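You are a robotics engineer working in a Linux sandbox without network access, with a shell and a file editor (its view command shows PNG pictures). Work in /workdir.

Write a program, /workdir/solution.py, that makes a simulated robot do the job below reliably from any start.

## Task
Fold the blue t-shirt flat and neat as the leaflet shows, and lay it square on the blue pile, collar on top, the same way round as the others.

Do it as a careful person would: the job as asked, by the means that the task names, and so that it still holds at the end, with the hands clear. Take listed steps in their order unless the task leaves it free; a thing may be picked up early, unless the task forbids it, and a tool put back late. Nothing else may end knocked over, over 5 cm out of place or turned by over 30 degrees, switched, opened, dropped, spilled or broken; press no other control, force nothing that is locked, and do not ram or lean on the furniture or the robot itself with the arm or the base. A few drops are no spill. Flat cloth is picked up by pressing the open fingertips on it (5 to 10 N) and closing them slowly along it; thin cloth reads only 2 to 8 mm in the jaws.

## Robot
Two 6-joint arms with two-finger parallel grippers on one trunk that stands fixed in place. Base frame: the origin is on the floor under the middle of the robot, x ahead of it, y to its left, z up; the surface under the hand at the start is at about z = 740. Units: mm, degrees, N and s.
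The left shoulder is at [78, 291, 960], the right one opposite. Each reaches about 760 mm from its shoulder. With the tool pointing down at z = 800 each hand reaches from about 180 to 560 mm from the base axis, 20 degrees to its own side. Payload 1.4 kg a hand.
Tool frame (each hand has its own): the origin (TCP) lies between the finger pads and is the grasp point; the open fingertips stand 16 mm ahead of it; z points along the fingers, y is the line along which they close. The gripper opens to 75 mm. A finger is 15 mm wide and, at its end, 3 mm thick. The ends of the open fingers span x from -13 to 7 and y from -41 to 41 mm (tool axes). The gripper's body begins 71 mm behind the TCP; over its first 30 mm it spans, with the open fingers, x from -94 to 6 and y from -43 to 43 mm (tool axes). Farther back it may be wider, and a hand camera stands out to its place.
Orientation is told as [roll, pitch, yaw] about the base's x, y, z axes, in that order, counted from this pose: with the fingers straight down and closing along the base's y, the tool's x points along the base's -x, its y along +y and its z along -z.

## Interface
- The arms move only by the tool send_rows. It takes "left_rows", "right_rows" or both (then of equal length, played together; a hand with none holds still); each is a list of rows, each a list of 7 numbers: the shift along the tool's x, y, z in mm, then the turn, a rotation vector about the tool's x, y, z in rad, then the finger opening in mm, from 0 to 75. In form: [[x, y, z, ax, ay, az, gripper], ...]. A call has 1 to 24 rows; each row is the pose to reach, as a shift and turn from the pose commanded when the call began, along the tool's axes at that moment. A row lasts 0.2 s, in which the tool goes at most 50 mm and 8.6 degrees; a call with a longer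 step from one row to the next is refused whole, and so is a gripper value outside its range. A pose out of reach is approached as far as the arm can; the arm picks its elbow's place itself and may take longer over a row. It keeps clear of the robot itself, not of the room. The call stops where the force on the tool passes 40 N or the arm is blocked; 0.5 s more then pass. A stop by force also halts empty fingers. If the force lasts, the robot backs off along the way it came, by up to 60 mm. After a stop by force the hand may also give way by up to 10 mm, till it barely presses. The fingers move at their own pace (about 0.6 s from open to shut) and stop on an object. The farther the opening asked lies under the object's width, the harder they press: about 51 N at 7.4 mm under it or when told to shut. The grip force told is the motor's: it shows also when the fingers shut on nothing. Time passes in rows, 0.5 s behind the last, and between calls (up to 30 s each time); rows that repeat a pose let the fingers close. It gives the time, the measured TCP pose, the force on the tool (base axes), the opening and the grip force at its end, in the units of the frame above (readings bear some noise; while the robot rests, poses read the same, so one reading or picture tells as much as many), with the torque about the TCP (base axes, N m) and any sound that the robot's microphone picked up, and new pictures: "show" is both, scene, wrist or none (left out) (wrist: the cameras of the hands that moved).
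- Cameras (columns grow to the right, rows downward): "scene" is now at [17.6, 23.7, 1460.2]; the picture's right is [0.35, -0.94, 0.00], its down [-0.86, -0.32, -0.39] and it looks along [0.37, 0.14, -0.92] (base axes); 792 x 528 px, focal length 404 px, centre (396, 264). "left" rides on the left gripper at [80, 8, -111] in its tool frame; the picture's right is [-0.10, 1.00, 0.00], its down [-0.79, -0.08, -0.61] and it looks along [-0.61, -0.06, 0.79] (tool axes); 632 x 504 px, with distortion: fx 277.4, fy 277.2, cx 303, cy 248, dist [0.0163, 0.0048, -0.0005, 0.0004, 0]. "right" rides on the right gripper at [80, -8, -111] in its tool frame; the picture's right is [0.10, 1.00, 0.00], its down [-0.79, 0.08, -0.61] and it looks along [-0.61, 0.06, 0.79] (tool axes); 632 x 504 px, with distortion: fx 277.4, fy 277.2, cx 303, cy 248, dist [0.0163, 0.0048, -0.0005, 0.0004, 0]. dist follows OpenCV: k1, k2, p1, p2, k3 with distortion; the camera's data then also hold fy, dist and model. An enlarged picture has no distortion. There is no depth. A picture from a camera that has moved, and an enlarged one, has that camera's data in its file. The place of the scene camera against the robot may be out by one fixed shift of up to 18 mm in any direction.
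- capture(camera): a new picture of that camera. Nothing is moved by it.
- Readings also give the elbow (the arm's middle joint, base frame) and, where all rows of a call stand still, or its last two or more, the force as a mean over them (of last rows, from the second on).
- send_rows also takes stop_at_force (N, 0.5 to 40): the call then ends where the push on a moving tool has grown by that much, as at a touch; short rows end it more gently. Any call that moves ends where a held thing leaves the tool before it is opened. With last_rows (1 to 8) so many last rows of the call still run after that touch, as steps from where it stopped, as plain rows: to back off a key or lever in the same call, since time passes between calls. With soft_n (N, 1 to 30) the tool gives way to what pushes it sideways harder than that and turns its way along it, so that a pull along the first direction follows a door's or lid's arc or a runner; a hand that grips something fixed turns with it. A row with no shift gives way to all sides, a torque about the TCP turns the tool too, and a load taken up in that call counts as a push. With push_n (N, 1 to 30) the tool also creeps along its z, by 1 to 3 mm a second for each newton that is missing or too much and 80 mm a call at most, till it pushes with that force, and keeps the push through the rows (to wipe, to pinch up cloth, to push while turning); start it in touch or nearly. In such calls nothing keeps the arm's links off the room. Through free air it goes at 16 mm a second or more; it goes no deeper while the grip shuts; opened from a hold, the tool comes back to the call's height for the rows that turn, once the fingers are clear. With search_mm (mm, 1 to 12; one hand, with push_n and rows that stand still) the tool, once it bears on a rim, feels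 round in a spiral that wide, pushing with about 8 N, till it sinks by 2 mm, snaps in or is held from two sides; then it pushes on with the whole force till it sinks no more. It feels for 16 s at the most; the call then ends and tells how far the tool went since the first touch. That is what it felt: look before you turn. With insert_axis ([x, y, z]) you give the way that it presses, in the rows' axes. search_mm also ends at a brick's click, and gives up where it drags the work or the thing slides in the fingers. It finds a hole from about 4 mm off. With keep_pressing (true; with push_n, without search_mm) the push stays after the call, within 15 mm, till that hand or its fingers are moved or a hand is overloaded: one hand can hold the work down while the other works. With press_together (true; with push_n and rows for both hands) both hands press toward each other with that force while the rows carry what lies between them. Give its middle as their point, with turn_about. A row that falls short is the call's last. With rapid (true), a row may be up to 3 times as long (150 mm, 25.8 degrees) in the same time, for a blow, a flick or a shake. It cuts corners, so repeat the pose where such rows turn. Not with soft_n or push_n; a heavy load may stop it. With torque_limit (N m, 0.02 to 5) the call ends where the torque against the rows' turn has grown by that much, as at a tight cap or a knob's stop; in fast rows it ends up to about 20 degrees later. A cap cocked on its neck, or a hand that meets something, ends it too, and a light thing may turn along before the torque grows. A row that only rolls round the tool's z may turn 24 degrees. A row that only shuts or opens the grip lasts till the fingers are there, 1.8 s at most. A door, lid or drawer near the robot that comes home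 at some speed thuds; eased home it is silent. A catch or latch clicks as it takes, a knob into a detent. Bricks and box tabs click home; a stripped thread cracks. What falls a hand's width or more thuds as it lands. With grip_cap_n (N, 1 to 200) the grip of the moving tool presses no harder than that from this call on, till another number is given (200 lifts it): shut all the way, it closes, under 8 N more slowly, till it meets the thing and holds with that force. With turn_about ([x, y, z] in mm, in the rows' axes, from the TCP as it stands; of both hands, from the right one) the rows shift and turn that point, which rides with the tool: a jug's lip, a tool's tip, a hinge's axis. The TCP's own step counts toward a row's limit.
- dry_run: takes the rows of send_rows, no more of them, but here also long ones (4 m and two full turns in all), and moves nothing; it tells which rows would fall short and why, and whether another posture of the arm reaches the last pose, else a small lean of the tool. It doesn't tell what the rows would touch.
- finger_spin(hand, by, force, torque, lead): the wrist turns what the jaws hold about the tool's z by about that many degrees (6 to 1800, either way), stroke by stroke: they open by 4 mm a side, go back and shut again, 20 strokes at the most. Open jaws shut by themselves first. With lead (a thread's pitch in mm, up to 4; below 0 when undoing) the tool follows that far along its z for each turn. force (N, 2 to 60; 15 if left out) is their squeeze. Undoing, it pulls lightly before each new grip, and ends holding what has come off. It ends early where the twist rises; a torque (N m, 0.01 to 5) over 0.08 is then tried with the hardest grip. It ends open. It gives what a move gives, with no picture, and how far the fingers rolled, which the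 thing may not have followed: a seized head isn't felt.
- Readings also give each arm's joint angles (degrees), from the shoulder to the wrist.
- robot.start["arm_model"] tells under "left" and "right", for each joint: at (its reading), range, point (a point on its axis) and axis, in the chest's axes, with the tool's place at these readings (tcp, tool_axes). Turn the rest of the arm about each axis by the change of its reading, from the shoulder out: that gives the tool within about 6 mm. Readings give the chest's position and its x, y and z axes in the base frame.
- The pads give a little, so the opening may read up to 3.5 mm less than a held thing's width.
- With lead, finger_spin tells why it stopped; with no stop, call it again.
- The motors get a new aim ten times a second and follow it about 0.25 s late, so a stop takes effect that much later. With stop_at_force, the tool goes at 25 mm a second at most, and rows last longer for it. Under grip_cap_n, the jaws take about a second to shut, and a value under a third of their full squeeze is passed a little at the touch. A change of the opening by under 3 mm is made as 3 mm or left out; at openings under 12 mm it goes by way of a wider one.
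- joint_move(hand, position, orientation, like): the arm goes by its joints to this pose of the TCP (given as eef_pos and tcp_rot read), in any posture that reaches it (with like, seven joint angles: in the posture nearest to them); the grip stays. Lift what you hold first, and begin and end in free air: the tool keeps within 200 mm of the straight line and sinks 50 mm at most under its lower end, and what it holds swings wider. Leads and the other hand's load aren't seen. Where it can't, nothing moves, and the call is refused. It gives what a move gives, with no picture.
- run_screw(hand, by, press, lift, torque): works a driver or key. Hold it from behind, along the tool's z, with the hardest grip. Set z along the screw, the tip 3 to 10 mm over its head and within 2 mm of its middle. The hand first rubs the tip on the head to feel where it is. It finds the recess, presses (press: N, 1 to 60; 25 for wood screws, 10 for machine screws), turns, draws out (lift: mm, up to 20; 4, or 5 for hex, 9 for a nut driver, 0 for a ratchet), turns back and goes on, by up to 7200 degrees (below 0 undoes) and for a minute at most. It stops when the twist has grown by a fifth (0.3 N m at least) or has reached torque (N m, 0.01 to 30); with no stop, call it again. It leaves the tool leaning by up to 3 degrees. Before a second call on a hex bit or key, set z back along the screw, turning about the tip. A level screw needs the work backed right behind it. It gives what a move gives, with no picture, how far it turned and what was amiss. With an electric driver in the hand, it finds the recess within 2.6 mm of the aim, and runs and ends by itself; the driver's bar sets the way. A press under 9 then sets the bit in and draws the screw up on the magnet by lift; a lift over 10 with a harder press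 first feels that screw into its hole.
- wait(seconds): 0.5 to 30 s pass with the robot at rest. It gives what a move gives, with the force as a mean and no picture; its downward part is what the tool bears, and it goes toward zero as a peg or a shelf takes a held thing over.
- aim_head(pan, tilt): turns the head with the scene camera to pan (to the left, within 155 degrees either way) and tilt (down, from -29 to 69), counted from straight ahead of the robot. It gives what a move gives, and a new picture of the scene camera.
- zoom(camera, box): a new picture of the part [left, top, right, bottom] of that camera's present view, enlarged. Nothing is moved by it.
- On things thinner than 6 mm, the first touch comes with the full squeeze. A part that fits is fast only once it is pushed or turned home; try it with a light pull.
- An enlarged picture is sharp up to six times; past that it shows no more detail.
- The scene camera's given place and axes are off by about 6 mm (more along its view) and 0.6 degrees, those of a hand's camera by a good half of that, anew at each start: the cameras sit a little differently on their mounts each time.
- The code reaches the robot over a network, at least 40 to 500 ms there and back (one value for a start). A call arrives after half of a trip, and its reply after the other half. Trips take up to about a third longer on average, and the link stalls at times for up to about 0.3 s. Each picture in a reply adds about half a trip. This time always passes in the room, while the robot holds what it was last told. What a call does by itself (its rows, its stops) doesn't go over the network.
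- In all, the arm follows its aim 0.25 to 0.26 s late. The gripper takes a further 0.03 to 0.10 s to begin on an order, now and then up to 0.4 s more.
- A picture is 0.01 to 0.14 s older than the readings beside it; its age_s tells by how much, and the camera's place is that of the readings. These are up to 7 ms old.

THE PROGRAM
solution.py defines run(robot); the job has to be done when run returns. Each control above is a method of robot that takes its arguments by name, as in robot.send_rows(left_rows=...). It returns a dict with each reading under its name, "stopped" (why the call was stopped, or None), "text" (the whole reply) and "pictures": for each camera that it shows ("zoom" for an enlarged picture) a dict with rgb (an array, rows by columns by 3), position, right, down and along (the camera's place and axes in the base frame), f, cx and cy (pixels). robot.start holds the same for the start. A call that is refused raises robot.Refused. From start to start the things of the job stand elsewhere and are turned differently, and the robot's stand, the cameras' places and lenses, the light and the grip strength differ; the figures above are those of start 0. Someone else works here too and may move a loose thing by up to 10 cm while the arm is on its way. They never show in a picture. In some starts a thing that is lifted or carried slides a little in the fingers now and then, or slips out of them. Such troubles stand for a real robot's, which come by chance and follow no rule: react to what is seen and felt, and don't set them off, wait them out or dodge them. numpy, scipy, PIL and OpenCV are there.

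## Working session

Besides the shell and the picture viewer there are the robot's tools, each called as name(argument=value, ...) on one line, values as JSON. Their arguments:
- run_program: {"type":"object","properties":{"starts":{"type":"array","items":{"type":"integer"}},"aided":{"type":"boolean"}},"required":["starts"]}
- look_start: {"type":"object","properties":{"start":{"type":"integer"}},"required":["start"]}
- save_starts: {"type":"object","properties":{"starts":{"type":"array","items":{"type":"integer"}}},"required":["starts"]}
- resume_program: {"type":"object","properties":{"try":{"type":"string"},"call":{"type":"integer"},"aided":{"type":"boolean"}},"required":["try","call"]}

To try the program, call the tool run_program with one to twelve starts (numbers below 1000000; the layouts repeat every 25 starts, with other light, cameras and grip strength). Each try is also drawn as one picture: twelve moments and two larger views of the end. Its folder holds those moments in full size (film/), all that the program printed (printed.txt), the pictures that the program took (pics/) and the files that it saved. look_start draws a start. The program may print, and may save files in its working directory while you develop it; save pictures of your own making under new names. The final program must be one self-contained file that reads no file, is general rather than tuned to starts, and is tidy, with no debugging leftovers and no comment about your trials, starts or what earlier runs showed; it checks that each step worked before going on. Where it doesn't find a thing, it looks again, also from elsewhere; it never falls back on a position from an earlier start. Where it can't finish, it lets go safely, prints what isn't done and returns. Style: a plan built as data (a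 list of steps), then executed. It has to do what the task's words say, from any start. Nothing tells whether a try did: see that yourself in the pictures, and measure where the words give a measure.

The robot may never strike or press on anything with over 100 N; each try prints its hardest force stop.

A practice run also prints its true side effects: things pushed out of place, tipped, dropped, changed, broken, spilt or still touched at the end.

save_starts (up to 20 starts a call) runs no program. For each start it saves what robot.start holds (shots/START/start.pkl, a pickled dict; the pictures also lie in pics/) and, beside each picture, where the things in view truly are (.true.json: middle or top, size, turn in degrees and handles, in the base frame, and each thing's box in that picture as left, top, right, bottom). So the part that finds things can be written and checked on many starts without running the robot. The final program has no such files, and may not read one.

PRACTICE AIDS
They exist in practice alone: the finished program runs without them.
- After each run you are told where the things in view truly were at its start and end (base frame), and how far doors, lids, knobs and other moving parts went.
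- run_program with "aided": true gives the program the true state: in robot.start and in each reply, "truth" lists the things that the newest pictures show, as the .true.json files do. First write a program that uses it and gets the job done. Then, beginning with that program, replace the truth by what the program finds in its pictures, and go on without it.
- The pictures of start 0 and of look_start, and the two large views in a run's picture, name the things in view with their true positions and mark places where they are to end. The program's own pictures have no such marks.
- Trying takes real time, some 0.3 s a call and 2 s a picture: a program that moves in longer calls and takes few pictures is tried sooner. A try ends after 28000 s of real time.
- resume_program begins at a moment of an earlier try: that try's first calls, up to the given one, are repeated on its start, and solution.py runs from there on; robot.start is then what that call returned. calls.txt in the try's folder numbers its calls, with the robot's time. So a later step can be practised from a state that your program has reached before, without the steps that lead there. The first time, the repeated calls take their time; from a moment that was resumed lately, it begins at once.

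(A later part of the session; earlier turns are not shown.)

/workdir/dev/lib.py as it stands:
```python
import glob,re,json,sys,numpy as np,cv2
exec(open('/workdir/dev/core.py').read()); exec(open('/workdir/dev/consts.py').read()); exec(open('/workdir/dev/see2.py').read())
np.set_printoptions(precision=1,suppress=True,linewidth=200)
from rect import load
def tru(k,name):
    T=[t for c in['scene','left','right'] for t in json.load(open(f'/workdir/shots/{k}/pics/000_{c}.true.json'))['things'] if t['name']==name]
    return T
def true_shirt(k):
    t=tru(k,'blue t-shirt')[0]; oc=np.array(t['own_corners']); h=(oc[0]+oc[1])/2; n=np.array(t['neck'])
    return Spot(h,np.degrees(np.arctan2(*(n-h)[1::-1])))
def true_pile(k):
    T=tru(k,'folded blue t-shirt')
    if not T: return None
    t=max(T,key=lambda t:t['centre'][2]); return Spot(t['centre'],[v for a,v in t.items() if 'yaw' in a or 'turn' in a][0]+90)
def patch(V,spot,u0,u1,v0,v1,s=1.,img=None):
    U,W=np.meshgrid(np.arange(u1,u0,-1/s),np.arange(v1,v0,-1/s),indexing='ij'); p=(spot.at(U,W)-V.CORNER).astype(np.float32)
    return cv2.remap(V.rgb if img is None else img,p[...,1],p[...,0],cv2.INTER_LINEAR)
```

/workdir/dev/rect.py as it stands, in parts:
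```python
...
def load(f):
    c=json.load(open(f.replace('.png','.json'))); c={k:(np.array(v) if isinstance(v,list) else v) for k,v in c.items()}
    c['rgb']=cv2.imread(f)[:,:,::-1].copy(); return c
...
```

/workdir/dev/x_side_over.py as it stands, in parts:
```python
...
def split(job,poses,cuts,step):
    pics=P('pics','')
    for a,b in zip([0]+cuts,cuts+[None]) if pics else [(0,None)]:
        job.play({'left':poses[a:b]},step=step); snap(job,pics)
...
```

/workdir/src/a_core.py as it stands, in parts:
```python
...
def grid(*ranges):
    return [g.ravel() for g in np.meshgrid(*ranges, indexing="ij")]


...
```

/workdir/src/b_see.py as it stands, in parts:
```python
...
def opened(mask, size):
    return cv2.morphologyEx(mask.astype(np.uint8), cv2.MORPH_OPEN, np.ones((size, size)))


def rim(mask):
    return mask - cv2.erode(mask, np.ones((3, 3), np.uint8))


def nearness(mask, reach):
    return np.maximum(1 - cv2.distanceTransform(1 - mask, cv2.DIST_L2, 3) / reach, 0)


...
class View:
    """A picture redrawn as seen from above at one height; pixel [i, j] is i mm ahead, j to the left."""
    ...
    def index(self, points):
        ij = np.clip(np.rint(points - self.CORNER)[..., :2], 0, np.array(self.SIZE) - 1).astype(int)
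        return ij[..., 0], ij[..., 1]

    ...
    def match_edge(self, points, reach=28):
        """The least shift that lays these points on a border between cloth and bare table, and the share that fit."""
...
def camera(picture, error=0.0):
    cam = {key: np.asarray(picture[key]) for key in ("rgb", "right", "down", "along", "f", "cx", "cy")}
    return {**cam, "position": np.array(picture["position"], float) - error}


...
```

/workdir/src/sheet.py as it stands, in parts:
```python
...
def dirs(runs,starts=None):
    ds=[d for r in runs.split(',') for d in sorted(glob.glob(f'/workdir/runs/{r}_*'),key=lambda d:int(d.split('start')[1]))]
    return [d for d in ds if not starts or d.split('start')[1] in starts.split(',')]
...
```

```bash
cd /workdir && sed -n 330,600p src/c_job.py; cat src/dev_head.py src/mk.py src/fake.py src/lay.py
```

```text
        edge = view.reach(self.shirt.at(stations), self.shirt.v * side)
        log("half", self.shirt, score, edge[::2])  # DEV
        if score < 0.3:
            raise Failed("the shirt's outline is no longer recognised")
        widest = np.argmax(edge * (stations > 250))
        found = {"sleeve": (stations[widest], edge[widest] - 28), "hem": (30, min(edge[:5].max(), 165) - 31)}
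        if loose := {name: spot for name, spot in found.items() if spot[1] > 105}:
            seen = view.piece()[::4]
            self.loose = loose
            self.outline = np.r_[np.c_[self.shirt.local(seen[seen[:, 0] > view.hidden_to])], OUTLINE[OUTLINE[:, 0] == 0]]
            return False
        self.loose, self.outline = SPREAD, OUTLINE
        if order < 0:
            self.find_strip(view)
        return True

    def find_strip(self, view=None):
        """Measure the shirt with both sides in."""
        view = view or self.look(self.shirt.moved(NECK / 2), 300, 250, 4)
        strip, widths = view.band(self.shirt, np.linspace(60, 390, 15))
        collar, _ = view.match_outline(COLLAR, strip, 50, 0, 0)
        ahead, self.off_middle = strip.local(collar.point)
        hem = 100 - np.median(view.reach(strip.at(100, np.linspace(-60, 60, 7)), -strip.u))
        self.shirt = strip.moved(hem if strip.at(hem)[0] > view.hidden_to else ahead)
        self.outline = np.c_[self.shirt.local(view.piece()[::4])]
        log("strip", self.shirt, "length", ahead + NECK - hem, "off", self.off_middle, _, widths)  # DEV
        if widths.max() > 235:
            raise Failed("the sides do not lie folded in")

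    def too_near(self, line):
        return line - self.shirt.at(0, vec(-70, 70))[:, 0].min()

    def draw_clear(self, line):
        """Slide the shirt away by its neck till its hem lies at this x, so that the hands have room there."""
        short = self.too_near(line)
        if short < 10:
            return
        start, choices = self.shirt.at(NECK - 26), []
        tips = self.shirt.at(*grid(NECK - 26 + vec(0, short), [0], [0, 50]))
        tilt, spin = grid(np.arange(0, 61, 5.0), np.arange(-90, 91, 15.0))
        for h in HANDS:
            way = start - arm_base(h)
            axes = ori(np.degrees(np.arctan2(way[1], way[0])), tilt, spin)
            i, room = self.arms.choose(h, tips, np.repeat(axes[:, None], 4, 1), 0.3 * tilt + 0.05 * abs(spin))
            choices.append((min(room, 15) - tilt[i] / 10, h, axes[i]))
        _, hand, axes = max(choices)
        log("drag", hand, short, "room", _)  # DEV
        self.arms.travel({hand: (start + 50 * UP, axes)}, {hand: 0})
        self.arms.move({hand: [(start + 9 * UP, None, None)]})
        self.arms.press([hand], 4)
        self.arms.shift({hand: (short + 4) * self.shirt.u}, step=8)
        self.arms.lift([hand])
        self.shirt = self.shirt.moved(short)

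    def corner_is_clear(self, line):
        return self.side_is_in(1) and self.too_near(line) < 20

    def hem_is_clear(self, line):
        self.find_strip()
        return self.too_near(line) < 14

    # ------------------------------------------------------------ hem to collar

    def facing(self, spot, pitch=0.0):
        """Axes for two hands that face each other across the spot and close along its u."""
        return {h: turn(spot.v, pitch) @ ori(spot.angle - 90 * SIDE[h], 30) for h in HANDS}

    def fold_hem(self):
        """Both hands raise the hem, draw the strip in, and lay the hem on the collar."""
        shirt, axes = self.shirt, self.facing(self.shirt)
        across = {h: P("HV", 64) * SIDE[h] for h in HANDS}
        offsets = self.pinch({h: Grip(shirt.at(32, across[h]), shirt.u, 36, axes[h]).leaning(P("HL", 6)) for h in HANDS},
                             shirt.at(*self.outline.T), 14)
        top = Spot((230, np.clip(shirt.point[1], -40, 40)), shirt.angle)
        tops = {h: top.at(0, across[h]) + offsets[h] for h in HANDS}
        self.carry({h: np.linspace(self.arms.aim[h][0], tops[h] + 190 * UP, 9)[1:] for h in HANDS}, step=20)
        view = self.eyes.view(top.moved(260).corners(130, 150), 4)
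        lying, score = view.match_outline(self.outline[self.outline[:, 0] > 330], top.moved(305 - NECK), 50, 9)
        log("collar", np.array(top.local(lying.at(NECK))), lying.angle - top.angle, score)  # DEV
        end = lying.moved(self.outline[:, 0].max() - P("HS", 52))
        t = np.linspace(0, np.pi / 2, 13)[1:]
        self.packet = end.moved(-70)
        self.lay({h: tops[h] + np.outer(np.sin(t), end.at(0, across[h]) - top.at(0, across[h]))
                  + np.outer(30 + 160 * np.cos(t), UP) for h in HANDS},
                 dict.fromkeys(HANDS, 25 * end.u), 24, self.facing(end, 15))

    def hem_is_up(self):
        if self.packet is None:
            self.find_strip()
            return False
        self.find_packet()
        return True

    # ------------------------------------------------------------ turned over, on the pile

    def turned(self):
        return Spot((max(self.first_hem + 92, 350), PACKET_Y), 183)

    def turn_round(self):
        """Turn the packet so that its fold lies away from the robot."""
        self.twirl(self.packet, self.turned(), 14)
        self.packet = self.turned()

    def is_turned(self):
        self.find_packet()
        return self.packet.near(self.turned(), 35, 16)

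    def slide(self, goal, leans, clearance):
        """The left hand's open fingers push the pile over the table by one of its sides."""
        pile, arms = self.pile, self.arms
        side, _, offset = push_line(pile, goal)
        half, across = PILE[:2][::-1 if side % 180 else 1]
        offset = np.clip(offset, 58 - across, across - 58)
        faces = [s.moved(0, 0, side).moved(-half - P("PG", 6), offset) for s in glide(pile, goal)]
        faces = [faces[0].moved(-clearance)] * 2 + faces + [faces[-1].moved(-24)] * 2
        tips = np.array([f.point for f in faces])
        tips[[0, -1], 2] += self.top + 45
        lean, spin, roll = grid(leans, [0, 180], np.arange(-15, 16, 5))
        axes = ori(np.array([f.angle for f in faces]), lean[:, None], spin[:, None])
        axes = np.array([[turn(f.u, r) for f in faces] for r in roll]) @ axes
        del arms.obstacles["pile"]
        i, room = arms.choose("left", tips, axes, 0.3 * abs(lean - leans[0]) + (180 - spin) / 30 + 2 * abs(roll))
        log("slide", pile, goal, "side", side, "skew", _, "offset", offset, "lean", lean[i], "spin", spin[i], "roll", roll[i], "room", round(room))  # DEV
        self.set_pile(pile)
        if room < -30:
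            raise Failed("the hand has no room to slide the pile")
        arms.travel({"left": (tips[0], axes[i, 0])}, {"left": 75})
        if self.pile_moved():
            raise Missed("the pile has been moved")
        arms.move({"left": [(tips[1] + (8 + arms.droop("left", 75)) * UP, None, None)]}, step=20)
        arms.press(["left"], 3)
        if arms.ground["left"] > TABLE + 13:
            raise Missed("the fingers came down on something beside the pile")
        self.home = self.home or pile
        tips[1:-1, 2] = arms.measured("left")[0][2] + P("PH", 4)
        arms.move({"left": [(tip, a, None) for tip, a in zip(tips[1:-2], axes[i, 1:-2])]}, step=16, smooth=True)
        self.set_pile(goal)
        arms.move({"left": [(tip, None, None) for tip in tips[-2:]]})

    def fetch_pile(self):
        """The pile stands beyond the right hand's reach: slide it nearer, to where a straight push brings it."""
        def effort(spot):
            _, skew, offset = push_line(self.pile, spot)
            return (skew / 3) ** 2 + (offset / 45) ** 2 + ((spot.point[0] - 410) / 60) ** 2 + ((spot.angle + 3) / 12) ** 2
        self.find_pile()
        spots = [Spot((x, LANDING_Y), angle) for angle in range(-24, 21, 2)
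                 for x in np.arange(self.first_hem + 120, min(self.first_hem + 290, 526), 5)]
        self.slide(min(spots, key=effort), [0, -10, 10, -20, 20, -30], 24)

    def pile_is_near(self):
        self.find_pile()
        return self.pile.point[1] < LANDING_Y + 50 and abs(self.pile.angle) < 35

    def way_over(self, fold, depth):
        """Both hands' poses from the pinch at the fold, up, and down onto the pile from its collar's end."""
        end = self.pile.moved(depth - self.length / 2 + P("DU", -6), P("DV", 0))
        high = PILE[2] + self.length - depth + P("CLR", 18)
        t = np.linspace(0, 1, 13)
        along, height = 100 * (2 - np.sin(t * np.pi / 2) - t), PILE[2] + P("EZ", 22) + 72 * (np.cos(t * np.pi / 2) + 1 - t)
        stations = [(fold.moved(-5), 0, 8, 0), (fold.moved(-depth), 0, 8, 0), (fold.moved(-depth - 20), 80, 8, 0.2),
                    (fold.moved(-depth - 50), high, 0, 0.7), (end.moved(205), high, 0, 1)]
        stations += [(end.moved(a), z, -P("EP", 10) * s, 1 - s) for a, z, s in zip(along, height, t)]
        return self.abreast(stations, P("FV", 60))

    def turn_over(self):
        """Both hands lift the packet by its fold and lay it on the pile, face up."""
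        def sighted(first, last):
            return {h: [(tip + offsets[h], axes, None) for tip, axes in poses[h][first:last]] for h in HANDS}
        fold, opening = Spot(self.packet.at(-self.length / 2), wrap(self.packet.angle + 180)), P("FO", 44)
        poses = self.way_over(fold, opening - 8)
        offsets = self.pinch({h: Grip(poses[h][1][0], -fold.u, opening, poses[h][1][1]) for h in HANDS},
                             self.packet.at(*self.outline.T), 40)
        self.play(sighted(2, 5), step=25, hold=1)
        if self.pile_moved():
            poses = self.way_over(fold, opening - 8)
        self.play(sighted(4, None))
        self.arms.shift(dict.fromkeys(HANDS, 0 * UP), show="wrist"); self.eyes.zoom(self.pile.corners(190, 190))  # DEV
        self.let_go(dict.fromkeys(HANDS, -P("SW", 25) * self.pile.u), P("REL", 30))

    def find_on_pile(self):
        """Find the packet on the pile by its print."""
        self.arms.travel(PARK)
        mark, score = self.eyes.view(self.pile.corners(190, 190), PILE[2] + THICK).match_print(self.pile, 90, 40)
        self.packet = mark.moved(P("PU", 151) - self.length / 2, -self.off_middle)
        log("on pile", np.array(self.pile.local(self.packet.point)), wrap(mark.angle - self.pile.angle), score)  # DEV
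        if score < 0.5:
            raise Failed("the shirt does not lie face up on the pile")
        self.top, self.print_to_pile = PILE[2] + THICK, (*mark.local(self.pile.point), self.pile.angle - mark.angle)
        self.set_pile(self.pile)

    def is_over(self):
        self.arms.travel(PARK)
        if self.eyes.view(self.packet.corners(230, 230), 20).without(self.pile).piece() is not None:
            self.find_packet()
            return False
        self.find_on_pile()
        return True

    def square_up(self):
        if not self.packet.near(self.pile, P("SQ", 100), 30):
            self.twirl(self.packet, self.pile, self.top - 8)

    def is_square(self):
        self.find_on_pile()
        return self.packet.near(self.pile, P("SQ2", 100), 30)

    def return_pile(self):
        self.slide(self.home, P("RL", [20, 30, 10, 0]), 48)

    def pile_is_home(self):
        self.find_pile()
        log("home", np.array(self.home.local(self.pile.point)), self.pile.angle - self.home.angle)  # DEV
        return self.pile.near(self.home, 25, 14)

    def perform(self, step):
        """Act and check, again while the check finds things as they were."""
        reason = "it did not come out right"
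        for _ in range(TRIES):
            try:
                step.act(self, *step.arguments)
            except Missed as trouble:
                log("RETRY", trouble)  # DEV
                reason = trouble
                self.withdraw()
            if step.check(self, *step.arguments):
                return
            log("AGAIN", step.name)  # DEV
        raise Failed(reason)


# What is done, how it is checked, what both are given, and whether it is done even after a failure.
Step = namedtuple("Step", "name act check arguments always", defaults=[(), False])

PLAN = [
    Step("find the shirt and the pile", Job.survey, Job.locate),
    Step("set the camera by the fingertips", Job.calibrate, Job.locate),
    Step("fold the first side and sleeve in", Job.fold_side, Job.side_is_in, (1,)),
    Step("make room at the other corner", Job.draw_clear, Job.corner_is_clear, (184,)),
    Step("fold the second side and sleeve in", Job.fold_side, Job.side_is_in, (-1,)),
    Step("make room at the hem", Job.draw_clear, Job.hem_is_clear, (228,)),
    Step("fold the hem to the collar", Job.fold_hem, Job.hem_is_up),
    Step("turn the packet round", Job.turn_round, Job.is_turned),
    Step("slide the pile within reach of both hands", Job.fetch_pile, Job.pile_is_near),
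    Step("turn the packet over onto the pile", Job.turn_over, Job.is_over),
    Step("square it on the pile", Job.square_up, Job.is_square),
    Step("slide the pile back to its place", Job.return_pile, Job.pile_is_home, always=True),
]


def run(robot):
    job, undone = Job(robot), []
    first = dev_begin(job, robot)  # DEV
    for step in PLAN:
        if dev_step(job, PLAN.index(step), first, step.name): continue  # DEV
        if undone and not (step.always and job.home):
            undone += [] if step.always else [step.name]
            continue
        try:
            job.perform(step)
        except (Failed, robot.Refused) as trouble:
            log("FAILED", step.name, trouble)  # DEV
            print(f"Could not {step.name}: {trouble}.")
            undone.append(step.name)
            with suppress(Failed, robot.Refused):
                job.withdraw()
    print("Not done: " + "; ".join(undone) if undone else "The shirt is folded and lies on the pile.")
import warnings; warnings.filterwarnings('ignore')
import numpy as _np, pickle as _pk, base64 as _b64
_np.set_printoptions(precision=1,suppress=True,linewidth=250,legacy='1.25')
_LOG=open('log.txt','w')
def log(*a): print(*[round(float(x),2) if isinstance(x,(float,_np.floating)) else x for x in a],file=_LOG,flush=True)
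_D={'calls':0,'par':{},'truth':None}
def P(name,default): return _D['par'].get(name,default)
def trace(s,hs):
    L=s.last
    for h in hs:
        m,R=s.measured(h); e=Rotation.from_matrix(R@DOWN).as_euler('ZYX',degrees=True)*[1,-1,1]
        log(f"  t={L['clock']} {h[0]} aim {s.aim[h][0]} err {m-s.aim[h][0]} ori {e.round()} F {L[h+'_force']} gap {L[h+'_finger_gap']}")
    for l in L['text'].split('\n'):
        k=l.split(':')[0]
        if l and not any(k.endswith(x) for x in('clock','mean force','stops so far','eef_pos','tcp_rot','_force','torque','finger_gap','joint angles','elbow','chest position','chest axes','tilt',"z of")) and 'hardest press' not in l: log('>',l)
class _Spy:
    def __init__(s,r): s.r=r; s.start=r.start; s.Refused=r.Refused
    def __getattr__(s,n):
        def f(**k):
            if n=='send_rows' and _D.get('film'): k['show']=P('show','wrist')
            out=getattr(s.r,n)(**k); _D['calls']+=1
            if n=='zoom':
                log('zoom call',_D['calls'],_D.get('name'))
                for t in out.get('truth',[]):
                    if t['name']=='blue t-shirt': log('  TRUTH c',t['centre'],'own',t['own_corners'],'top',t['top_z'],'neck',t['neck'],'corners',t['corners'])
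                    elif t['name']=='folded blue t-shirt' and t['centre'][2]>762: log('  TRUTH pile',t['centre'],t['yaw']+90,t['tilt'])
            return out
        return f
def dev_begin(job,robot):
    job.arms.robot=job.eyes.robot=_Spy(robot)
    key=min(STATES,key=lambda k:abs(k-robot.start['clock']),default=None)
    if key is not None and robot.start['clock']>1:
        st=_pk.loads(_b64.b64decode(STATES[key])); _D['calls']=st['calls']
        for k,v in st['job'].items(): setattr(job,k,Spot(*v[1:]) if isinstance(v,tuple) and v[0]=='S' else v)
        job.eyes.error=st['error']; job.eyes.mounts=st.get('mounts',job.eyes.mounts); job.arms.obstacles=st['obstacles']; job.arms.gap=st['gap']; job.eyes.whole={**st['whole'],'rgb':_np.zeros((528,792,3))}; job.arms.aim=st['aim']
        _D['layout']=st['layout']; return st['step']
    return 0
def dev_step(job,i,first,name):
    if i<first or i>STOP: return True
    if i==2: _D['layout']=int(_np.argmin([_np.abs(_np.r_[job.shirt.point[:2],job.pile.point[:2],job.pile.angle*2]-_np.array(l)*[1,1,1,1,2]).sum() for l in LAYOUTS]))
    _D['par']={**COMMON,**VARIANTS.get(_D.get('layout'),{})}; _D['name']=name
    L=job.arms.last
    st=dict(step=i,calls=_D['calls'],job={k:('S',v.point,v.angle) if isinstance(v,Spot) else v for k,v in vars(job).items() if k not in('arms','eyes','picture')},error=job.eyes.error,mounts=job.eyes.mounts,obstacles=job.arms.obstacles,gap=job.arms.gap,aim=job.arms.aim,layout=_D.get('layout'),whole={k:v for k,v in (job.eyes.whole or {}).items() if k!='rgb'})
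    log('STEP',i,name,'call',_D['calls'],'t',L['clock'],*(('layout',_D['layout'],_D['par'],'error',job.eyes.error) if i==max(first,2) else ()))
    with open('states.txt','a') as f: print(i,_D['calls'],_b64.b64encode(_pk.dumps(st)).decode(),file=f)
    return False
LAYOUTS=[(253,33,532,446,1),(197,0,331,366,20),(174,13,356,450,-21),(197,0,373,442,-25),(216,-137,464,295,-27),(219,-78,427,356,-16),(177,-23,387,432,10),(170,61,353,452,1),(297,50,528,471,28),(177,-25,427,434,23),(200,-157,385,347,-13),(197,0,345,402,12),(297,100,468,488,30),(176,24,374,436,-11),(297,100,423,475,0),(225,-54,470,322,16),(197,0,400,425,-18),(266,63,397,413,-6),(200,46,376,472,-17),(178,-51,327,365,-23),(180,-54,367,316,12),(197,0,407,397,-10),(247,50,467,448,24),(172,48,348,474,10),(222,120,407,493,19)]
"""mk.py [final] | [STOP=n] [COMMON={..}] [VARIANTS={..}] [R=run_dir:step,...]"""
import sys,re,os
os.chdir('/workdir/src')
body=''.join(open(f).read() for f in('a_core.py','b_see.py','c_job.py'))
if sys.argv[1:2]==['final']:
    body=''.join(l for l in body.splitlines(True) if '# DEV' not in l)
    assert not re.search(r'\bP\("',body)
    body=re.sub(r'\n{4,}','\n\n\n',body)
    open(sys.argv[2] if len(sys.argv)>2 else '../solution.py','w').write(body); sys.exit()
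o=dict(STOP='99',COMMON='{}',VARIANTS='{}',R=''); o.update(a.split('=',1) for a in sys.argv[1:])
S={}
for r in filter(None,o['R'].split(',')):
    d,step=r.split(':'); d='/workdir/runs/'+d
    i,call,blob=[l.split() for l in open(d+'/states.txt') if l.split()[0]==step][0]
    t=[float(l.split()[1]) for l in open(d+'/calls.txt') if l.split()[0]==call][0]; S[t]=blob; print('resume',d,'call',call,'t',t)
open('../solution.py','w').write(open('dev_head.py').read()+f"STOP={o['STOP']}\nCOMMON={o['COMMON']}\nVARIANTS={o['VARIANTS']}\nSTATES={S}\n"+body+open('x_dev.py').read())
import sys,os,time,pickle,numpy as np
sys.path.insert(0,'/workdir/dev'); import importlib.util
sp=importlib.util.spec_from_file_location('f0','/workdir/dev/fake.py'); f0=importlib.util.module_from_spec(sp); sp.loader.exec_module(f0)
os.makedirs('/tmp/fk',exist_ok=True)
ANG=[5.4,-0.1,0.2,-0.1,-0.7,2.2,-0.9,-1.1,0.1,-0.1,3.6,-0.1,-0.1,-0.3,-0.1,-1.4,0.1,-2.2,1.5,-0.9,-0.5,0.1,0.1,1.4,-1.9]
def one(k):
    os.makedirs(f'/tmp/fk/{k}',exist_ok=True); os.chdir(f'/tmp/fk/{k}')
    G={'print':lambda *a,**k:print(*a,**k) if 'file' in k or 'Could' in a[0] else None}; exec(compile(open('/workdir/solution.py').read(),'solution.py','exec'),G)
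    J,Spot,Eyes=G['Job'],G['Spot'],G['Eyes']; l=G['LAYOUTS'][k]; PARK=G['PARK']
    class V:
        cam={'position':np.array([20,20,1460.])}; z=742
        def __init__(s,*a): pass
        def match_outline(s,o,g,*a): return g,1
        def reach(s,st,d): return np.full(len(st),63.)
        def without(s,p): return s
    def locate(s):
        s.shirt=Spot(l[:2],ANG[k]); s.set_pile(Spot(l[2:4],l[4])); s.length=222; s.first_hem=l[0]; s.first_side=-1 if l[1]>0 else 1; fr=G['turn'](np.array([0,1.,0]),30); s.arms.obstacles['leaflet']=(s.shirt.at(434,435)+fr@[50,0,150],fr,np.array([50,300,160.])); return True
    Eyes.look_elsewhere=lambda s,*a:setattr(s,"whole",f.start["pictures"]["scene"]); J.locate=locate; G['View']=V; Eyes.zoom=lambda s,p:s.whole; Eyes.view=lambda s,*a:V(); Eyes.fingertip_error=lambda s,*a:np.zeros(3)
    def ok(s,*a):
        s.arms.travel(PARK); s.outline=np.array([[445.,0]]); return True
    def sidein(s,*a):
        s.shirt=s.shirt.moved(-10); return ok(s)
    def over(s):
        s.top=66; s.packet=s.pile.moved(10,10,5); s.set_pile(s.pile); return ok(s)
    for n in 'corner_is_clear hem_is_clear hem_is_up is_turned pile_is_near is_square pile_is_home find_pile'.split(): setattr(J,n,ok)
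    J.side_is_in=sidein; J.is_over=over; J.pile_moved=lambda s:False
    J.sight=lambda s,h,g,*a:g
    G['PLAN'][:]=[st._replace(act=getattr(J,st.act.__name__),check=getattr(J,st.check.__name__)) for st in G['PLAN']]
    if os.environ.get('SKIP'):
        def skip(s,*a): s.packet=Spot((435,np.clip(l[1],-40,40)),0)
        for i in range(2,7): G['PLAN'][i]=G['PLAN'][i]._replace(act=skip)
    f=f0.Fake(k,G); t=time.time(); G['run'](f)
    rooms={}; step=None
    for ln in open('log.txt'):
        if ln.startswith('STEP'): step=ln.split()[1]
        if ' room ' in ln and not ln.startswith('STEP'):
            r=float(ln.split()[-1])
            if r<0: rooms[step+ln.split()[0]]=min(rooms.get(step+ln.split()[0],0),r)
        if ln.startswith('travel lack') and float(ln.split()[2])>0: rooms[step+'travel']=-float(ln.split()[2])
    return f'{k} t {round(f.t)} cpu {round(time.time()-t)} { {a:b for a,b in f.bad.items() if a[1]>30 or b<-7} } {rooms}'
if __name__=='__main__':
    from multiprocessing import Pool
    with Pool(2) as p:
        for r in p.imap(one,[int(a) for a in sys.argv[1:]] or range(25)): print(r,flush=True)
"""lay.py RUN [starts]: laying errors against the truth"""
import sys,re
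from sheet import *
np.set_printoptions(precision=0,suppress=True)
def spot(s): return np.array(re.findall(r'-?[\d.]+',s),float)
for d in dirs(sys.argv[1],sys.argv[2] if len(sys.argv)>2 else None):
    L=open(d+'/log.txt').read()
    if 'STEP 9' not in L or 'on pile' not in L: continue
    pre,S=L.split('STEP 9'); part=S.split('STEP 10')[0]
    TR=r'TRUTH c (\[.*?\]) own (\[\[.*?\]\]) top (\S+) neck (\[.*?\]) corners (.*)'; TP=r'TRUTH pile (\[.*?\]) (\S+)'
    ln=re.findall(r'^packet (\S+) length (\S+) \[(.*)\]',pre,re.M); pl=re.findall(TP,part) or re.findall(TP,S); tr=re.findall(TR,part)
    o=np.array([spot(x)[:2] for x in re.findall(r'sighted \w+ (\[.*\])',part)[-2:]]); seen=re.findall(r'on pile (.*)',part)[-1:]
    out=[d.split('/')[-1].replace('_start','/')]
    if pl and tr:
        c=np.array(eval(pl[-1][0])); a=np.radians(float(pl[-1][1])); M=np.array([[np.cos(a),np.sin(a),0],[-np.sin(a),np.cos(a),0],[0,0,1]])
        f=lambda p:((np.array(eval(p))-c)@M.T).round().astype(int)
        t=tr[-1]; K=f(t[4])[:,:2]
        out+=['neck',f(t[3])[:2],'u',K[:,0].min(),'v',K[:,1].min(),K[:,1].max(),'top',t[2]]
        sp=re.findall(r'^pile (\S+)',pre,re.M); tp=re.findall(TP,pre)
        if sp and tp: out+=['| pile err',(spot(sp[-1])-[*c[:2],np.degrees(a)]).round(),'home err',(spot(sp[1])-[*eval(tp[0][0])[:2],float(tp[0][1])]).round()]
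        if ln:
            p=spot(ln[-1][0]); t0=re.findall(TR,pre)[-1]; u=np.array([np.cos(np.radians(p[2])),np.sin(np.radians(p[2]))])
            out+=['neck-fold',round((np.array(eval(t0[3]))[:2]-p[:2])@u+float(ln[-1][1])/2),'len',ln[-1][1]]
    print(*out,'| o',*o,'lean',*re.findall(r'abreast .*\] (\S+) room',part),'| seen',*seen)
```

```bash
cd /workdir && cp -r src src_bak4 && cat /tmp/t3b.py; cat src/ed.py src/lib.py src/sheet.py src/ws2.py; cat src/dig.sh src/brief.sh; ls runs | tail -30
```

```text
import sys; sys.path.insert(0,'/workdir/src')
from lib import *
from sheet import dirs,load
import glob,re
res=[]
for d in dirs('034,036,037,038,040'):
    if not os.path.exists(d+'/log.txt'): continue
    fs=sorted(glob.glob(d+'/pics/*zoom.png')); L=open(d+'/log.txt').read().split('\n'); i=len(fs)-sum(l.startswith('zoom call') for l in L); err=np.zeros(3)
    for k,l in enumerate(L):
        if l.startswith('STEP') and 'error [' in l: err=np.array(l.split('error [')[1].split(']')[0].split(),float)
        if l.startswith('zoom call'):
            f=fs[i]; i+=1
            pk=[x for x in L[k+1:k+5] if x.startswith('packet Spot')]; tr=[x for x in L[k+1:k+4] if 'TRUTH c' in x]
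            if not pk or not tr: continue
            c=np.array(eval(tr[0].split('TRUTH c ')[1].split(' own')[0])); n=np.array(eval(tr[0].split('neck ')[1].split(' corners')[0]))
            true=np.degrees(np.arctan2(*(n-c)[1::-1])); cam=load(f); cam['position']=cam['position']-err
            v=View(cam,20); pl=[x for x in L[k+1:k+5] if 'TRUTH pile' in x]
            if pl: v.without(Spot(eval(pl[0].split('pile ')[1].split(']')[0]+']'),float(pl[0].split(']')[1].split()[0])))
            p=v.piece(); m,_,a=cv2.minAreaRect(p[:,:2].astype(np.float32))
            g=np.log(v.rgb[...,2].astype(np.float32)+10); lines=np.maximum(cv2.GaussianBlur(g,(0,0),3)-cv2.GaussianBlur(g,(0,0),1.2)-0.012,0)*cv2.erode(v.cloth,np.ones((13,13)))
            sc=[]; across=np.arange(-70,71,2.)
            for q in range(4):
                s=Spot(m,a+90*q); r=v.reach(s.at(0,across),s.u); sc.append(np.std(r-np.polyval(np.polyfit(across,r,2),across))*(0.5+1000*lines[v.index(s.at(*grid(np.arange(50,115,1.),across[8:-8])))].mean()))
            b=int(np.argmax(sc)); o=sorted(sc)
            res.append((o[-1]/max(o[-2],1e-3),round(wrap(a+90*b-true)),d.split('/')[-1],f[-12:-9],np.round(o,1)))
print(len(res),'wrong',[r for r in res if abs(r[1])>35])
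for r in sorted(res,key=lambda r:r[0])[:8]: print(r)
class F:
    def __init__(s,n): s.n='/workdir/src/'+n; s.s=open(s.n).read()
    def rep(s,a,b):
        assert s.s.count(a)==1,(s.s.count(a),a); s.s=s.s.replace(a,b)
    def between(s,a,b,new):
        assert s.s.count(a)==1,(s.s.count(a),a)
        i=s.s.index(a); j=s.s.index(b,i); s.s=s.s[:i]+new+s.s[j:]
    def __enter__(s): return s
    def __exit__(s,t,*a):
        if t is None: open(s.n,'w').write(s.s)
import os,sys,numpy as np,cv2
_d=os.getcwd(); os.chdir('/tmp')
exec(open('/workdir/src/dev_head.py').read()+''.join(open('/workdir/src/'+f).read() for f in('a_core.py','b_see.py','c_job.py')),globals())
os.chdir(_d)
"""sheet.py RUN steps(comma; step index[:nth zoom]) x0 x1 y0 y1 scale cols z [starts]  -- top views of the zooms taken in those steps"""
import sys,glob,re,cv2,numpy as np
sys.path.insert(0,'/workdir/dev'); from rect import load,top
def zooms(d):
    out={}; step=None; fs=sorted(glob.glob(d+'/pics/*zoom.png')); i=0; err=np.zeros(3)
    for l in open(d+'/log.txt'):
        if l.startswith('STEP'):
            step=int(l.split()[1])
            if 'error [' in l: err=np.array(l.split('error [')[1].split(']')[0].split(),float)
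        if l.startswith('zoom call'):
            if i<len(fs): out.setdefault(step,[]).append(fs[i])
            i+=1
    return out,err
def dirs(runs,starts=None):
    ds=[d for r in runs.split(',') for d in sorted(glob.glob(f'/workdir/runs/{r}_*'),key=lambda d:int(d.split('start')[1]))]
    return [d for d in ds if not starts or d.split('start')[1] in starts.split(',')]
if __name__=='__main__':
    x0,x1,y0,y1=map(int,sys.argv[3:7]); s=float(sys.argv[7]); cols=int(sys.argv[8]); z=float(sys.argv[9]); ims=[]
    for d in dirs(sys.argv[1],sys.argv[10] if len(sys.argv)>10 else None):
        Z,err=zooms(d)
        for st in sys.argv[2].split(','):
            k,n=(list(map(int,st.split(':')))+[0])[:2]
            try: c=load(Z[k][n])
            except (KeyError,IndexError): continue
            c['position']=c['position']-err; im=top(c,z,x0,x1,y0,y1,s); im=(255*(im/255.)**.8).astype(np.uint8)
            cv2.putText(im,d.split('/')[-1].replace('_start','/')+':'+st,(30,30),0,.5,(255,255,0),2); ims.append(im)
    while len(ims)%cols: ims.append(ims[0]*0)
    cv2.imwrite('/workdir/pics/m.png',np.vstack([np.hstack(ims[i:i+cols]) for i in range(0,len(ims),cols)])[:,:,::-1])
"""ws2.py RUN start:i,j;start:k [raw] -- hand-camera pictures of sightings (by index) with the outline as guessed (white) and matched (green)"""
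import sys,pickle
from lib import *
ims=[]
for part in sys.argv[2].split(';'):
    st,idx=part.split(':'); S=pickle.load(open(f'/workdir/runs/{sys.argv[1]}_start{st}/sights.pkl','rb'))
    for k in map(int,idx.split(',')):
        hand,point,outline,height,pic,mounts=S[k]
        cam=camera(pic); cam['cx'],cam['cy']=mounts[hand]+(cam['cx'],cam['cy'])
        pts=outline[np.linalg.norm(outline-point,axis=1)<105]
        v=View(cam,height); off,sc=v.match_edge(pts); im=v.rgb.copy()
        for sp,c in((0,(255,255,255)),(off,(0,255,0))):
            for p in pts+sp: cv2.circle(im,tuple(map(int,v.index(p)[::-1])),1,c,-1)
        cv2.circle(im,tuple(map(int,v.index(point)[::-1])),3,(255,0,0),-1)
        i,j=v.index(point); im=np.pad(im,((150,150),(150,150),(0,0)))[i+25:i+275,j+25:j+275][::-1,::-1].copy()
        cv2.putText(im,f"{st}:{k} {hand[0]} {off[:2]} {sc:.2f} z{cam['position'][2]-740:.0f}",(2,12),0,.42,(255,255,0)); ims.append(im)
        if len(sys.argv)>3: ims.append(cv2.resize(pic['rgb'],(250,250)))
cols=min(6,len(ims))
while len(ims)%cols: ims.append(ims[0]*0)
cv2.imwrite('/workdir/pics/m.png',np.vstack([np.hstack(ims[i:i+cols]) for i in range(0,len(ims),cols)])[:,:,::-1])
# dig.sh RUN start from to [grep -v pattern]
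awk -v a="^STEP $3 " -v b="^STEP $4 " '$0~a{p=1} $0~b{p=0} p' ../runs/$1_start$2/log.txt | grep -v "^zoom\|TRUTH\|hardest press" | grep -v "${5:-zzzz}" | cut -c1-175
for d in $(ls -d /workdir/runs/$1_* | sort -t t -k3 -n); do echo "== ${d##*/} $(grep -h '^STEP 2' $d/log.txt | grep -o '{.*}')"; grep -h "${2:-^half\|^strip\|MISSED\|^> \|^sighted\|FAILED}" $d/log.txt | cut -c1-170 | awk '/^sighted|^MISSED/{printf "%s; ",$0; next}{print}'; done
036_start3
036_start7
036_start8
036_start9
037_start100
037_start103
037_start104
037_start107
037_start108
037_start109
037_start110
037_start112
037_start115
037_start119
037_start122
037_start124
038_start108
039_start19
040_start102
040_start103
040_start104
040_start107
040_start108
040_start112
040_start113
040_start115
040_start117
040_start119
040_start120
040_start122
```

```bash
cd /workdir/src && cat > /tmp/t5.py <<'E'
import sys; sys.path.insert(0,'/workdir/src')
from lib import *
from sheet import dirs
import pickle
def new(self, points, reach=28, w=0.5):
    _, g, b = np.moveaxis(cv2.GaussianBlur(self.rgb.astype(np.float32), (0, 0), 0.8), -1, 0)
    cloth, table = opened(b - g > 0.04 * g + 1, 3), opened((g - b > 0.15 * g + 12) | (g > 235), 3)
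    near = np.maximum(nearness(rim(cloth) & cv2.dilate(table, np.ones((13, 13))), 5), w*nearness(rim(cloth) & cv2.dilate(table, np.ones((61, 61))),5))
    shifts = np.stack(grid(*[np.arange(-reach, reach + 1.0)] * 2, [0]), -1)
    fit = near[self.index(points + shifts[:, None])].mean(1)
    best = np.argmax(fit - 0.002 * abs(shifts).sum(1))
    return shifts[best], fit[best]
n=0; S=[]
for d in dirs('036,037,038,040'):
    if not os.path.exists(d+'/sights.pkl'): continue
    for k,(hand,point,outline,height,pic,mounts) in enumerate(pickle.load(open(d+'/sights.pkl','rb'))):
        cam=camera(pic); cam['cx'],cam['cy']=mounts[hand]+(cam['cx'],cam['cy'])
        pts=outline[np.linalg.norm(outline-point,axis=1)<105]
        if not len(pts): continue
        v=View(cam,height); a,sa=v.match_edge(pts); b,sb=new(v,pts); n+=1; S.append(sb)
        if np.linalg.norm(a-b)>3 or sb<0.25: print(d[-12:],k,hand,a[:2],round(sa,2),b[:2],round(sb,2))
print(n,np.percentile(S,[1,5,25,50]).round(2).tolist())
E
time python3 /tmp/t5.py
```

```text
037_start103 1 right [ 14. -11.] 0.56 [ 24. -11.] 0.64
037_start103 2 right [  2. -21.] 0.09 [  2. -21.] 0.09
037_start103 3 right [ -1. -20.] 0.07 [ -1. -20.] 0.07
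037_start107 5 right [2. 4.] 0.37 [ 1. 12.] 0.5
037_start108 7 right [ 0. -5.] 0.22 [15. -6.] 0.48
037_start109 5 right [9. 9.] 0.3 [5. 9.] 0.37
040_start102 5 right [ 9. 16.] 0.63 [-3. 16.] 0.73
040_start102 7 right [13. 15.] 0.63 [-5. 16.] 0.73
040_start103 1 right [ -1. -10.] 0.45 [  7. -10.] 0.47
040_start103 3 right [ -3. -10.] 0.46 [ 28. -10.] 0.53
040_start113 5 right [24. -1.] 0.57 [ 4. -1.] 0.61
040_start113 7 right [24. -1.] 0.56 [ 4. -1.] 0.61
040_start117 12 left [13. -5.] 0.57 [ 6. -4.] 0.62
040_start117 14 left [13. -5.] 0.57 [ 5. -4.] 0.62
040_start119 1 right [15. 14.] 0.49 [ 7. 14.] 0.48
040_start119 3 right [14. 14.] 0.48 [-10.  15.] 0.52
040_start119 9 right [ 0. 20.] 0.07 [ 7. 21.] 0.35
040_start119 11 right [0. 0.] 0.0 [ 6. 25.] 0.28
040_start119 13 right [9. 1.] 0.04 [ 7. 23.] 0.3
040_start120 15 right [0. 8.] 0.41 [ 0. -1.] 0.42
263 [0.29, 0.38, 0.53, 0.65]
real	0m17.041s
user	0m15.431s
sys	0m2.514s
```

```bash
cd /workdir/src && cat > /tmp/t6.py <<'E'
exec(open('/tmp/t5.py').read().split('n=0')[0])
ims=[]
for d,k in [('037_start103',1),('037_start107',5),('037_start108',7),('040_start102',7),('040_start103',3),('040_start113',7),('040_start117',14),('040_start119',3),('040_start119',11),('040_start119',13),('040_start120',15),('037_start103',3)]:
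    hand,point,outline,height,pic,mounts=pickle.load(open('/workdir/runs/'+d+'/sights.pkl','rb'))[k]
    cam=camera(pic); cam['cx'],cam['cy']=mounts[hand]+(cam['cx'],cam['cy'])
    pts=outline[np.linalg.norm(outline-point,axis=1)<105]
    v=View(cam,height); a,sa=v.match_edge(pts); b,sb=new(v,pts); im=v.rgb.copy()
    for sp,c in((a,(255,0,0)),(b,(0,255,0))):
        for p in pts+sp: cv2.circle(im,tuple(map(int,v.index(p)[::-1])),1,c,-1)
    i,j=v.index(point); im=np.pad(im,((150,150),(150,150),(0,0)))[i+25:i+275,j+25:j+275][::-1,::-1].copy(); im=cv2.resize(im,None,fx=1.5,fy=1.5)
    cv2.putText(im,f"{d}:{k} {a[:2]} {sa:.2f} {b[:2]} {sb:.2f}",(2,12),0,.42,(255,255,0)); ims.append(im)
cv2.imwrite('/workdir/pics/m.png',np.vstack([np.hstack(ims[i:i+4]) for i in range(0,len(ims),4)])[:,:,::-1])
E
python3 /tmp/t6.py
```

```text
(no output)
```

View /workdir/pics/m.png

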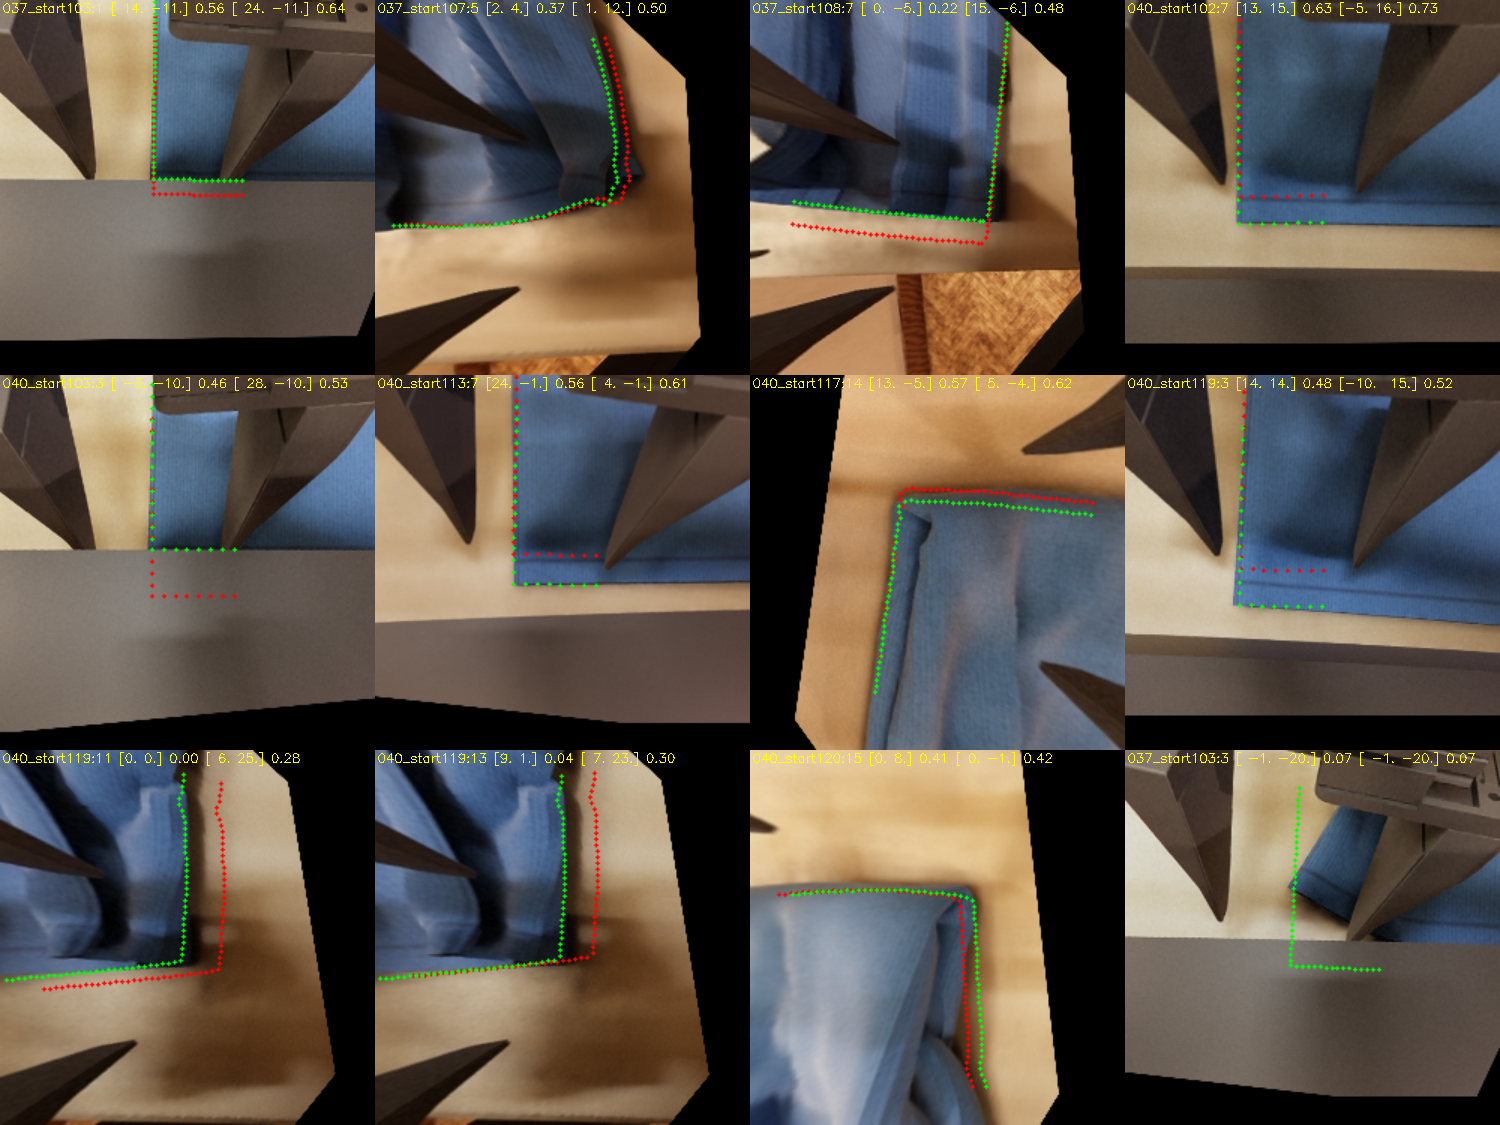

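```bash
cd /workdir/src && python3 - <<'E'
s=open('/tmp/t5.py').read()
a=s.index('    cloth, table ='); b=s.index('    shifts = np.stack')
s=s[:a]+'''    edge = rim(opened(b - g > 0.04 * g + 1, 3))
    lit, shaded = opened((g - b > 0.15 * g + 12) | (g > 235), 3), opened(g - b > 0.14 * g, 3)
    near = np.maximum(nearness(edge & cv2.dilate(lit, np.ones((13, 13))), 5), w*nearness(edge & cv2.dilate(shaded, np.ones((17, 17))), 5))
'''+s[b:]
open('/tmp/t5.py','w').write(s)
E
python3 /tmp/t5.py
```

```text
037_start103 1 right [ 14. -11.] 0.56 [ 24. -11.] 0.62
037_start103 2 right [  2. -21.] 0.09 [  2. -21.] 0.09
037_start103 3 right [ -1. -20.] 0.07 [ -1. -20.] 0.07
037_start107 5 right [2. 4.] 0.37 [ 1. 12.] 0.48
037_start108 7 right [ 0. -5.] 0.22 [15. -6.] 0.48
037_start109 5 right [9. 9.] 0.3 [5. 9.] 0.37
040_start102 5 right [ 9. 16.] 0.63 [-3. 16.] 0.73
040_start102 7 right [13. 15.] 0.63 [-5. 16.] 0.73
040_start103 1 right [ -1. -10.] 0.45 [  7. -10.] 0.47
040_start103 2 left [ 4. 18.] 0.35 [-1. 16.] 0.35
040_start103 3 right [ -3. -10.] 0.46 [  5. -10.] 0.48
040_start113 5 right [24. -1.] 0.57 [ 4. -1.] 0.67
040_start113 7 right [24. -1.] 0.56 [ 4. -1.] 0.66
040_start117 12 left [13. -5.] 0.57 [ 6. -4.] 0.62
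040_start117 14 left [13. -5.] 0.57 [ 5. -4.] 0.61
040_start119 1 right [15. 14.] 0.49 [-10.  15.] 0.57
040_start119 3 right [14. 14.] 0.48 [-10.  15.] 0.58
040_start119 9 right [ 0. 20.] 0.07 [ 7. 21.] 0.39
040_start119 11 right [0. 0.] 0.0 [ 7. 24.] 0.37
040_start119 13 right [9. 1.] 0.04 [ 8. 22.] 0.37
263 [0.36, 0.43, 0.53, 0.66]
```

```bash
cd /workdir/src && sed -i 's/\[:8\]/[:14]/' /tmp/t3b.py && python3 /tmp/t3b.py; bash dig.sh 040 103 7 8 | head -60
```

```text
42 wrong [(1.1402995338835007, -93, '037_start107', '091', array([ 2.2,  8.9, 43.3, 49.4]))]
(1.1402995338835007, -93, '037_start107', '091', array([ 2.2,  8.9, 43.3, 49.4]))
(1.7695605606078266, -3, '037_start107', '102', array([ 2.3,  9.8, 36.7, 65. ]))
(2.0315471205108997, 0, '037_start112', '068', array([ 0.8,  4. ,  6.3, 12.8]))
(2.2861929778764565, 1, '040_start107', '103', array([ 0.8,  1.1,  9.8, 22.4]))
(2.464109756232442, -5, '037_start100', '066', array([0.5, 1.7, 3.1, 7.7]))
(2.47541092581313, -10, '037_start115', '134', array([ 1.6, 16.1, 24. , 59.3]))
(3.021294518523981, -10, '037_start115', '123', array([ 1.7, 16.9, 20.6, 62.4]))
(3.07352821416809, 0, '040_start103', '113', array([ 0.5,  1.6,  4.3, 13.1]))
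(3.22349057251933, 5, '040_start102', '102', array([0.6, 1.7, 3. , 9.8]))
(3.510779476356841, 5, '037_start104', '082', array([ 4.9,  6. ,  9.6, 33.8]))
(3.648461492994085, 5, '037_start108', '133', array([ 0.5,  1.5,  5. , 18.4]))
(3.6712752852268524, -10, '037_start115', '112', array([ 3.1,  3.8, 20.5, 75.3]))
(3.9745490435965913, 2, '040_start103', '128', array([ 0.7,  6.8,  7.3, 29. ]))
(4.131785535389636, 3, '040_start103', '138', array([ 2.1,  2.8,  6.8, 28. ]))
STEP 7 turn the packet round call 93 t 135.5
twirl right 190.32 first -70.0 room 15.0
  t=139.4 r aim [430.4  -7.6 814. ] err [1.4 0.6 0.5] ori [-70.  -0.   0.] F [-1.2, -1.1, -0.5] gap 74.9
  t=140.4 r aim [430.4  -7.6 754. ] err [0.5 1.4 2.3] ori [-70.  -0.   0.] F [-1.2, -0.6, 2.3] gap 74.9
  t=141.1 r aim [430.4  -7.6 750.9] err [-0.4  0.7  1.7] ori [-70.  -0.   0.] F [-0.4, 0.0, 2.2] gap 74.9
  t=141.9 r aim [430.4  -7.6 747.7] err [-1.   0.7  2.3] ori [-70.  -0.   0.] F [0.4, 0.7, 2.8] gap 74.9
  t=142.7 r aim [430.4  -7.6 746.1] err [-1.3  0.7  3. ] ori [-70.  -0.   0.] F [0.8, -0.6, 3.5] gap 74.9
  t=143.4 r aim [430.4  -7.6 744.6] err [-1.   1.   3.1] ori [-70.  -0.   0.] F [-1.1, -1.0, 5.1] gap 74.9
  t=148.8 r aim [356.2 -69.8 744.6] err [10.6 10.4  4.1] ori [106.   2.  -3.] F [0.1, 3.7, 9.2] gap 74.6
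  t=149.9 r aim [350.  -75.  744.6] err [10.2  9.7  4.1] ori [121.   1.  -3.] F [0.7, 2.0, 8.7] gap 74.6
course right [0. 0. 0.] room 86
  t=151.3 r aim [350.  -75.  814.6] err [-0.  -0.8  0.1] ori [120.  -0.   0.] F [0.6, -1.0, -0.4] gap 74.9
  t=156.7 r aim [ 148.2 -518.9  960.1] err [-0.3 -0.3  0. ] ori [-53.  -0.  -0.] F [-0.2, 1.4, 0.0] gap 74.9
  t=157.5 r aim [ 130. -520.  965.] err [ 0.1 -0.2 -0.8] ori [-60.   0.  -0.] F [1.1, 0.3, -0.1] gap 74.9
packet Spot((345.1,-16.8),221.9) length 186.0 [196. 208. 216. 212. 209. 207. 205. 206. 214. 217. 196.]
AGAIN turn the packet round
twirl right -51.86 first 30.0 room 15.0
  t=161.3 r aim [345.1 -16.8 814. ] err [-2.5 -0.2  0.7] ori [30. -0.  0.] F [-2.0, -1.6, 0.5] gap 74.9
  t=162.2 r aim [345.1 -16.8 754. ] err [-1.2 -0.7  1.6] ori [30.  0.  0.] F [-0.7, 0.0, 1.8] gap 74.9
  t=163.0 r aim [345.1 -16.8 751.3] err [-1.4 -0.6  1.5] ori [30. -0.  0.] F [-2.6, -1.1, 2.7] gap 74.9
  t=163.8 r aim [345.1 -16.8 750. ] err [-1.  -0.9  1.9] ori [30. -0.  0.] F [-0.8, 0.3, 3.1] gap 74.9
  t=164.6 r aim [345.1 -16.8 748.6] err [-1.  -0.7  2.9] ori [30. -0.  0.] F [-1.8, -0.8, 5.0] gap 74.9
  t=166.6 r aim [350.  -75.  748.6] err [4.9 5.6 3.2] ori [-22.   0.   2.] F [1.7, 1.5, 5.3] gap 74.6
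course right [0. 0. 0.] room 82
  t=167.9 r aim [350.  -75.  818.6] err [-1.6 -0.5 -0.5] ori [-22.  -0.   0.] F [0.8, 0.3, -0.9] gap 74.9
  t=171.2 r aim [ 130. -520.  965.] err [-0.  -1.1  1.7] ori [-60.   0.  -0.] F [-0.5, 1.9, -0.4] gap 74.9
packet Spot((339.2,-71.2),194.9) length 181.0 [193. 207. 213. 213. 210. 208. 198. 206. 212. 217. 214.]
```

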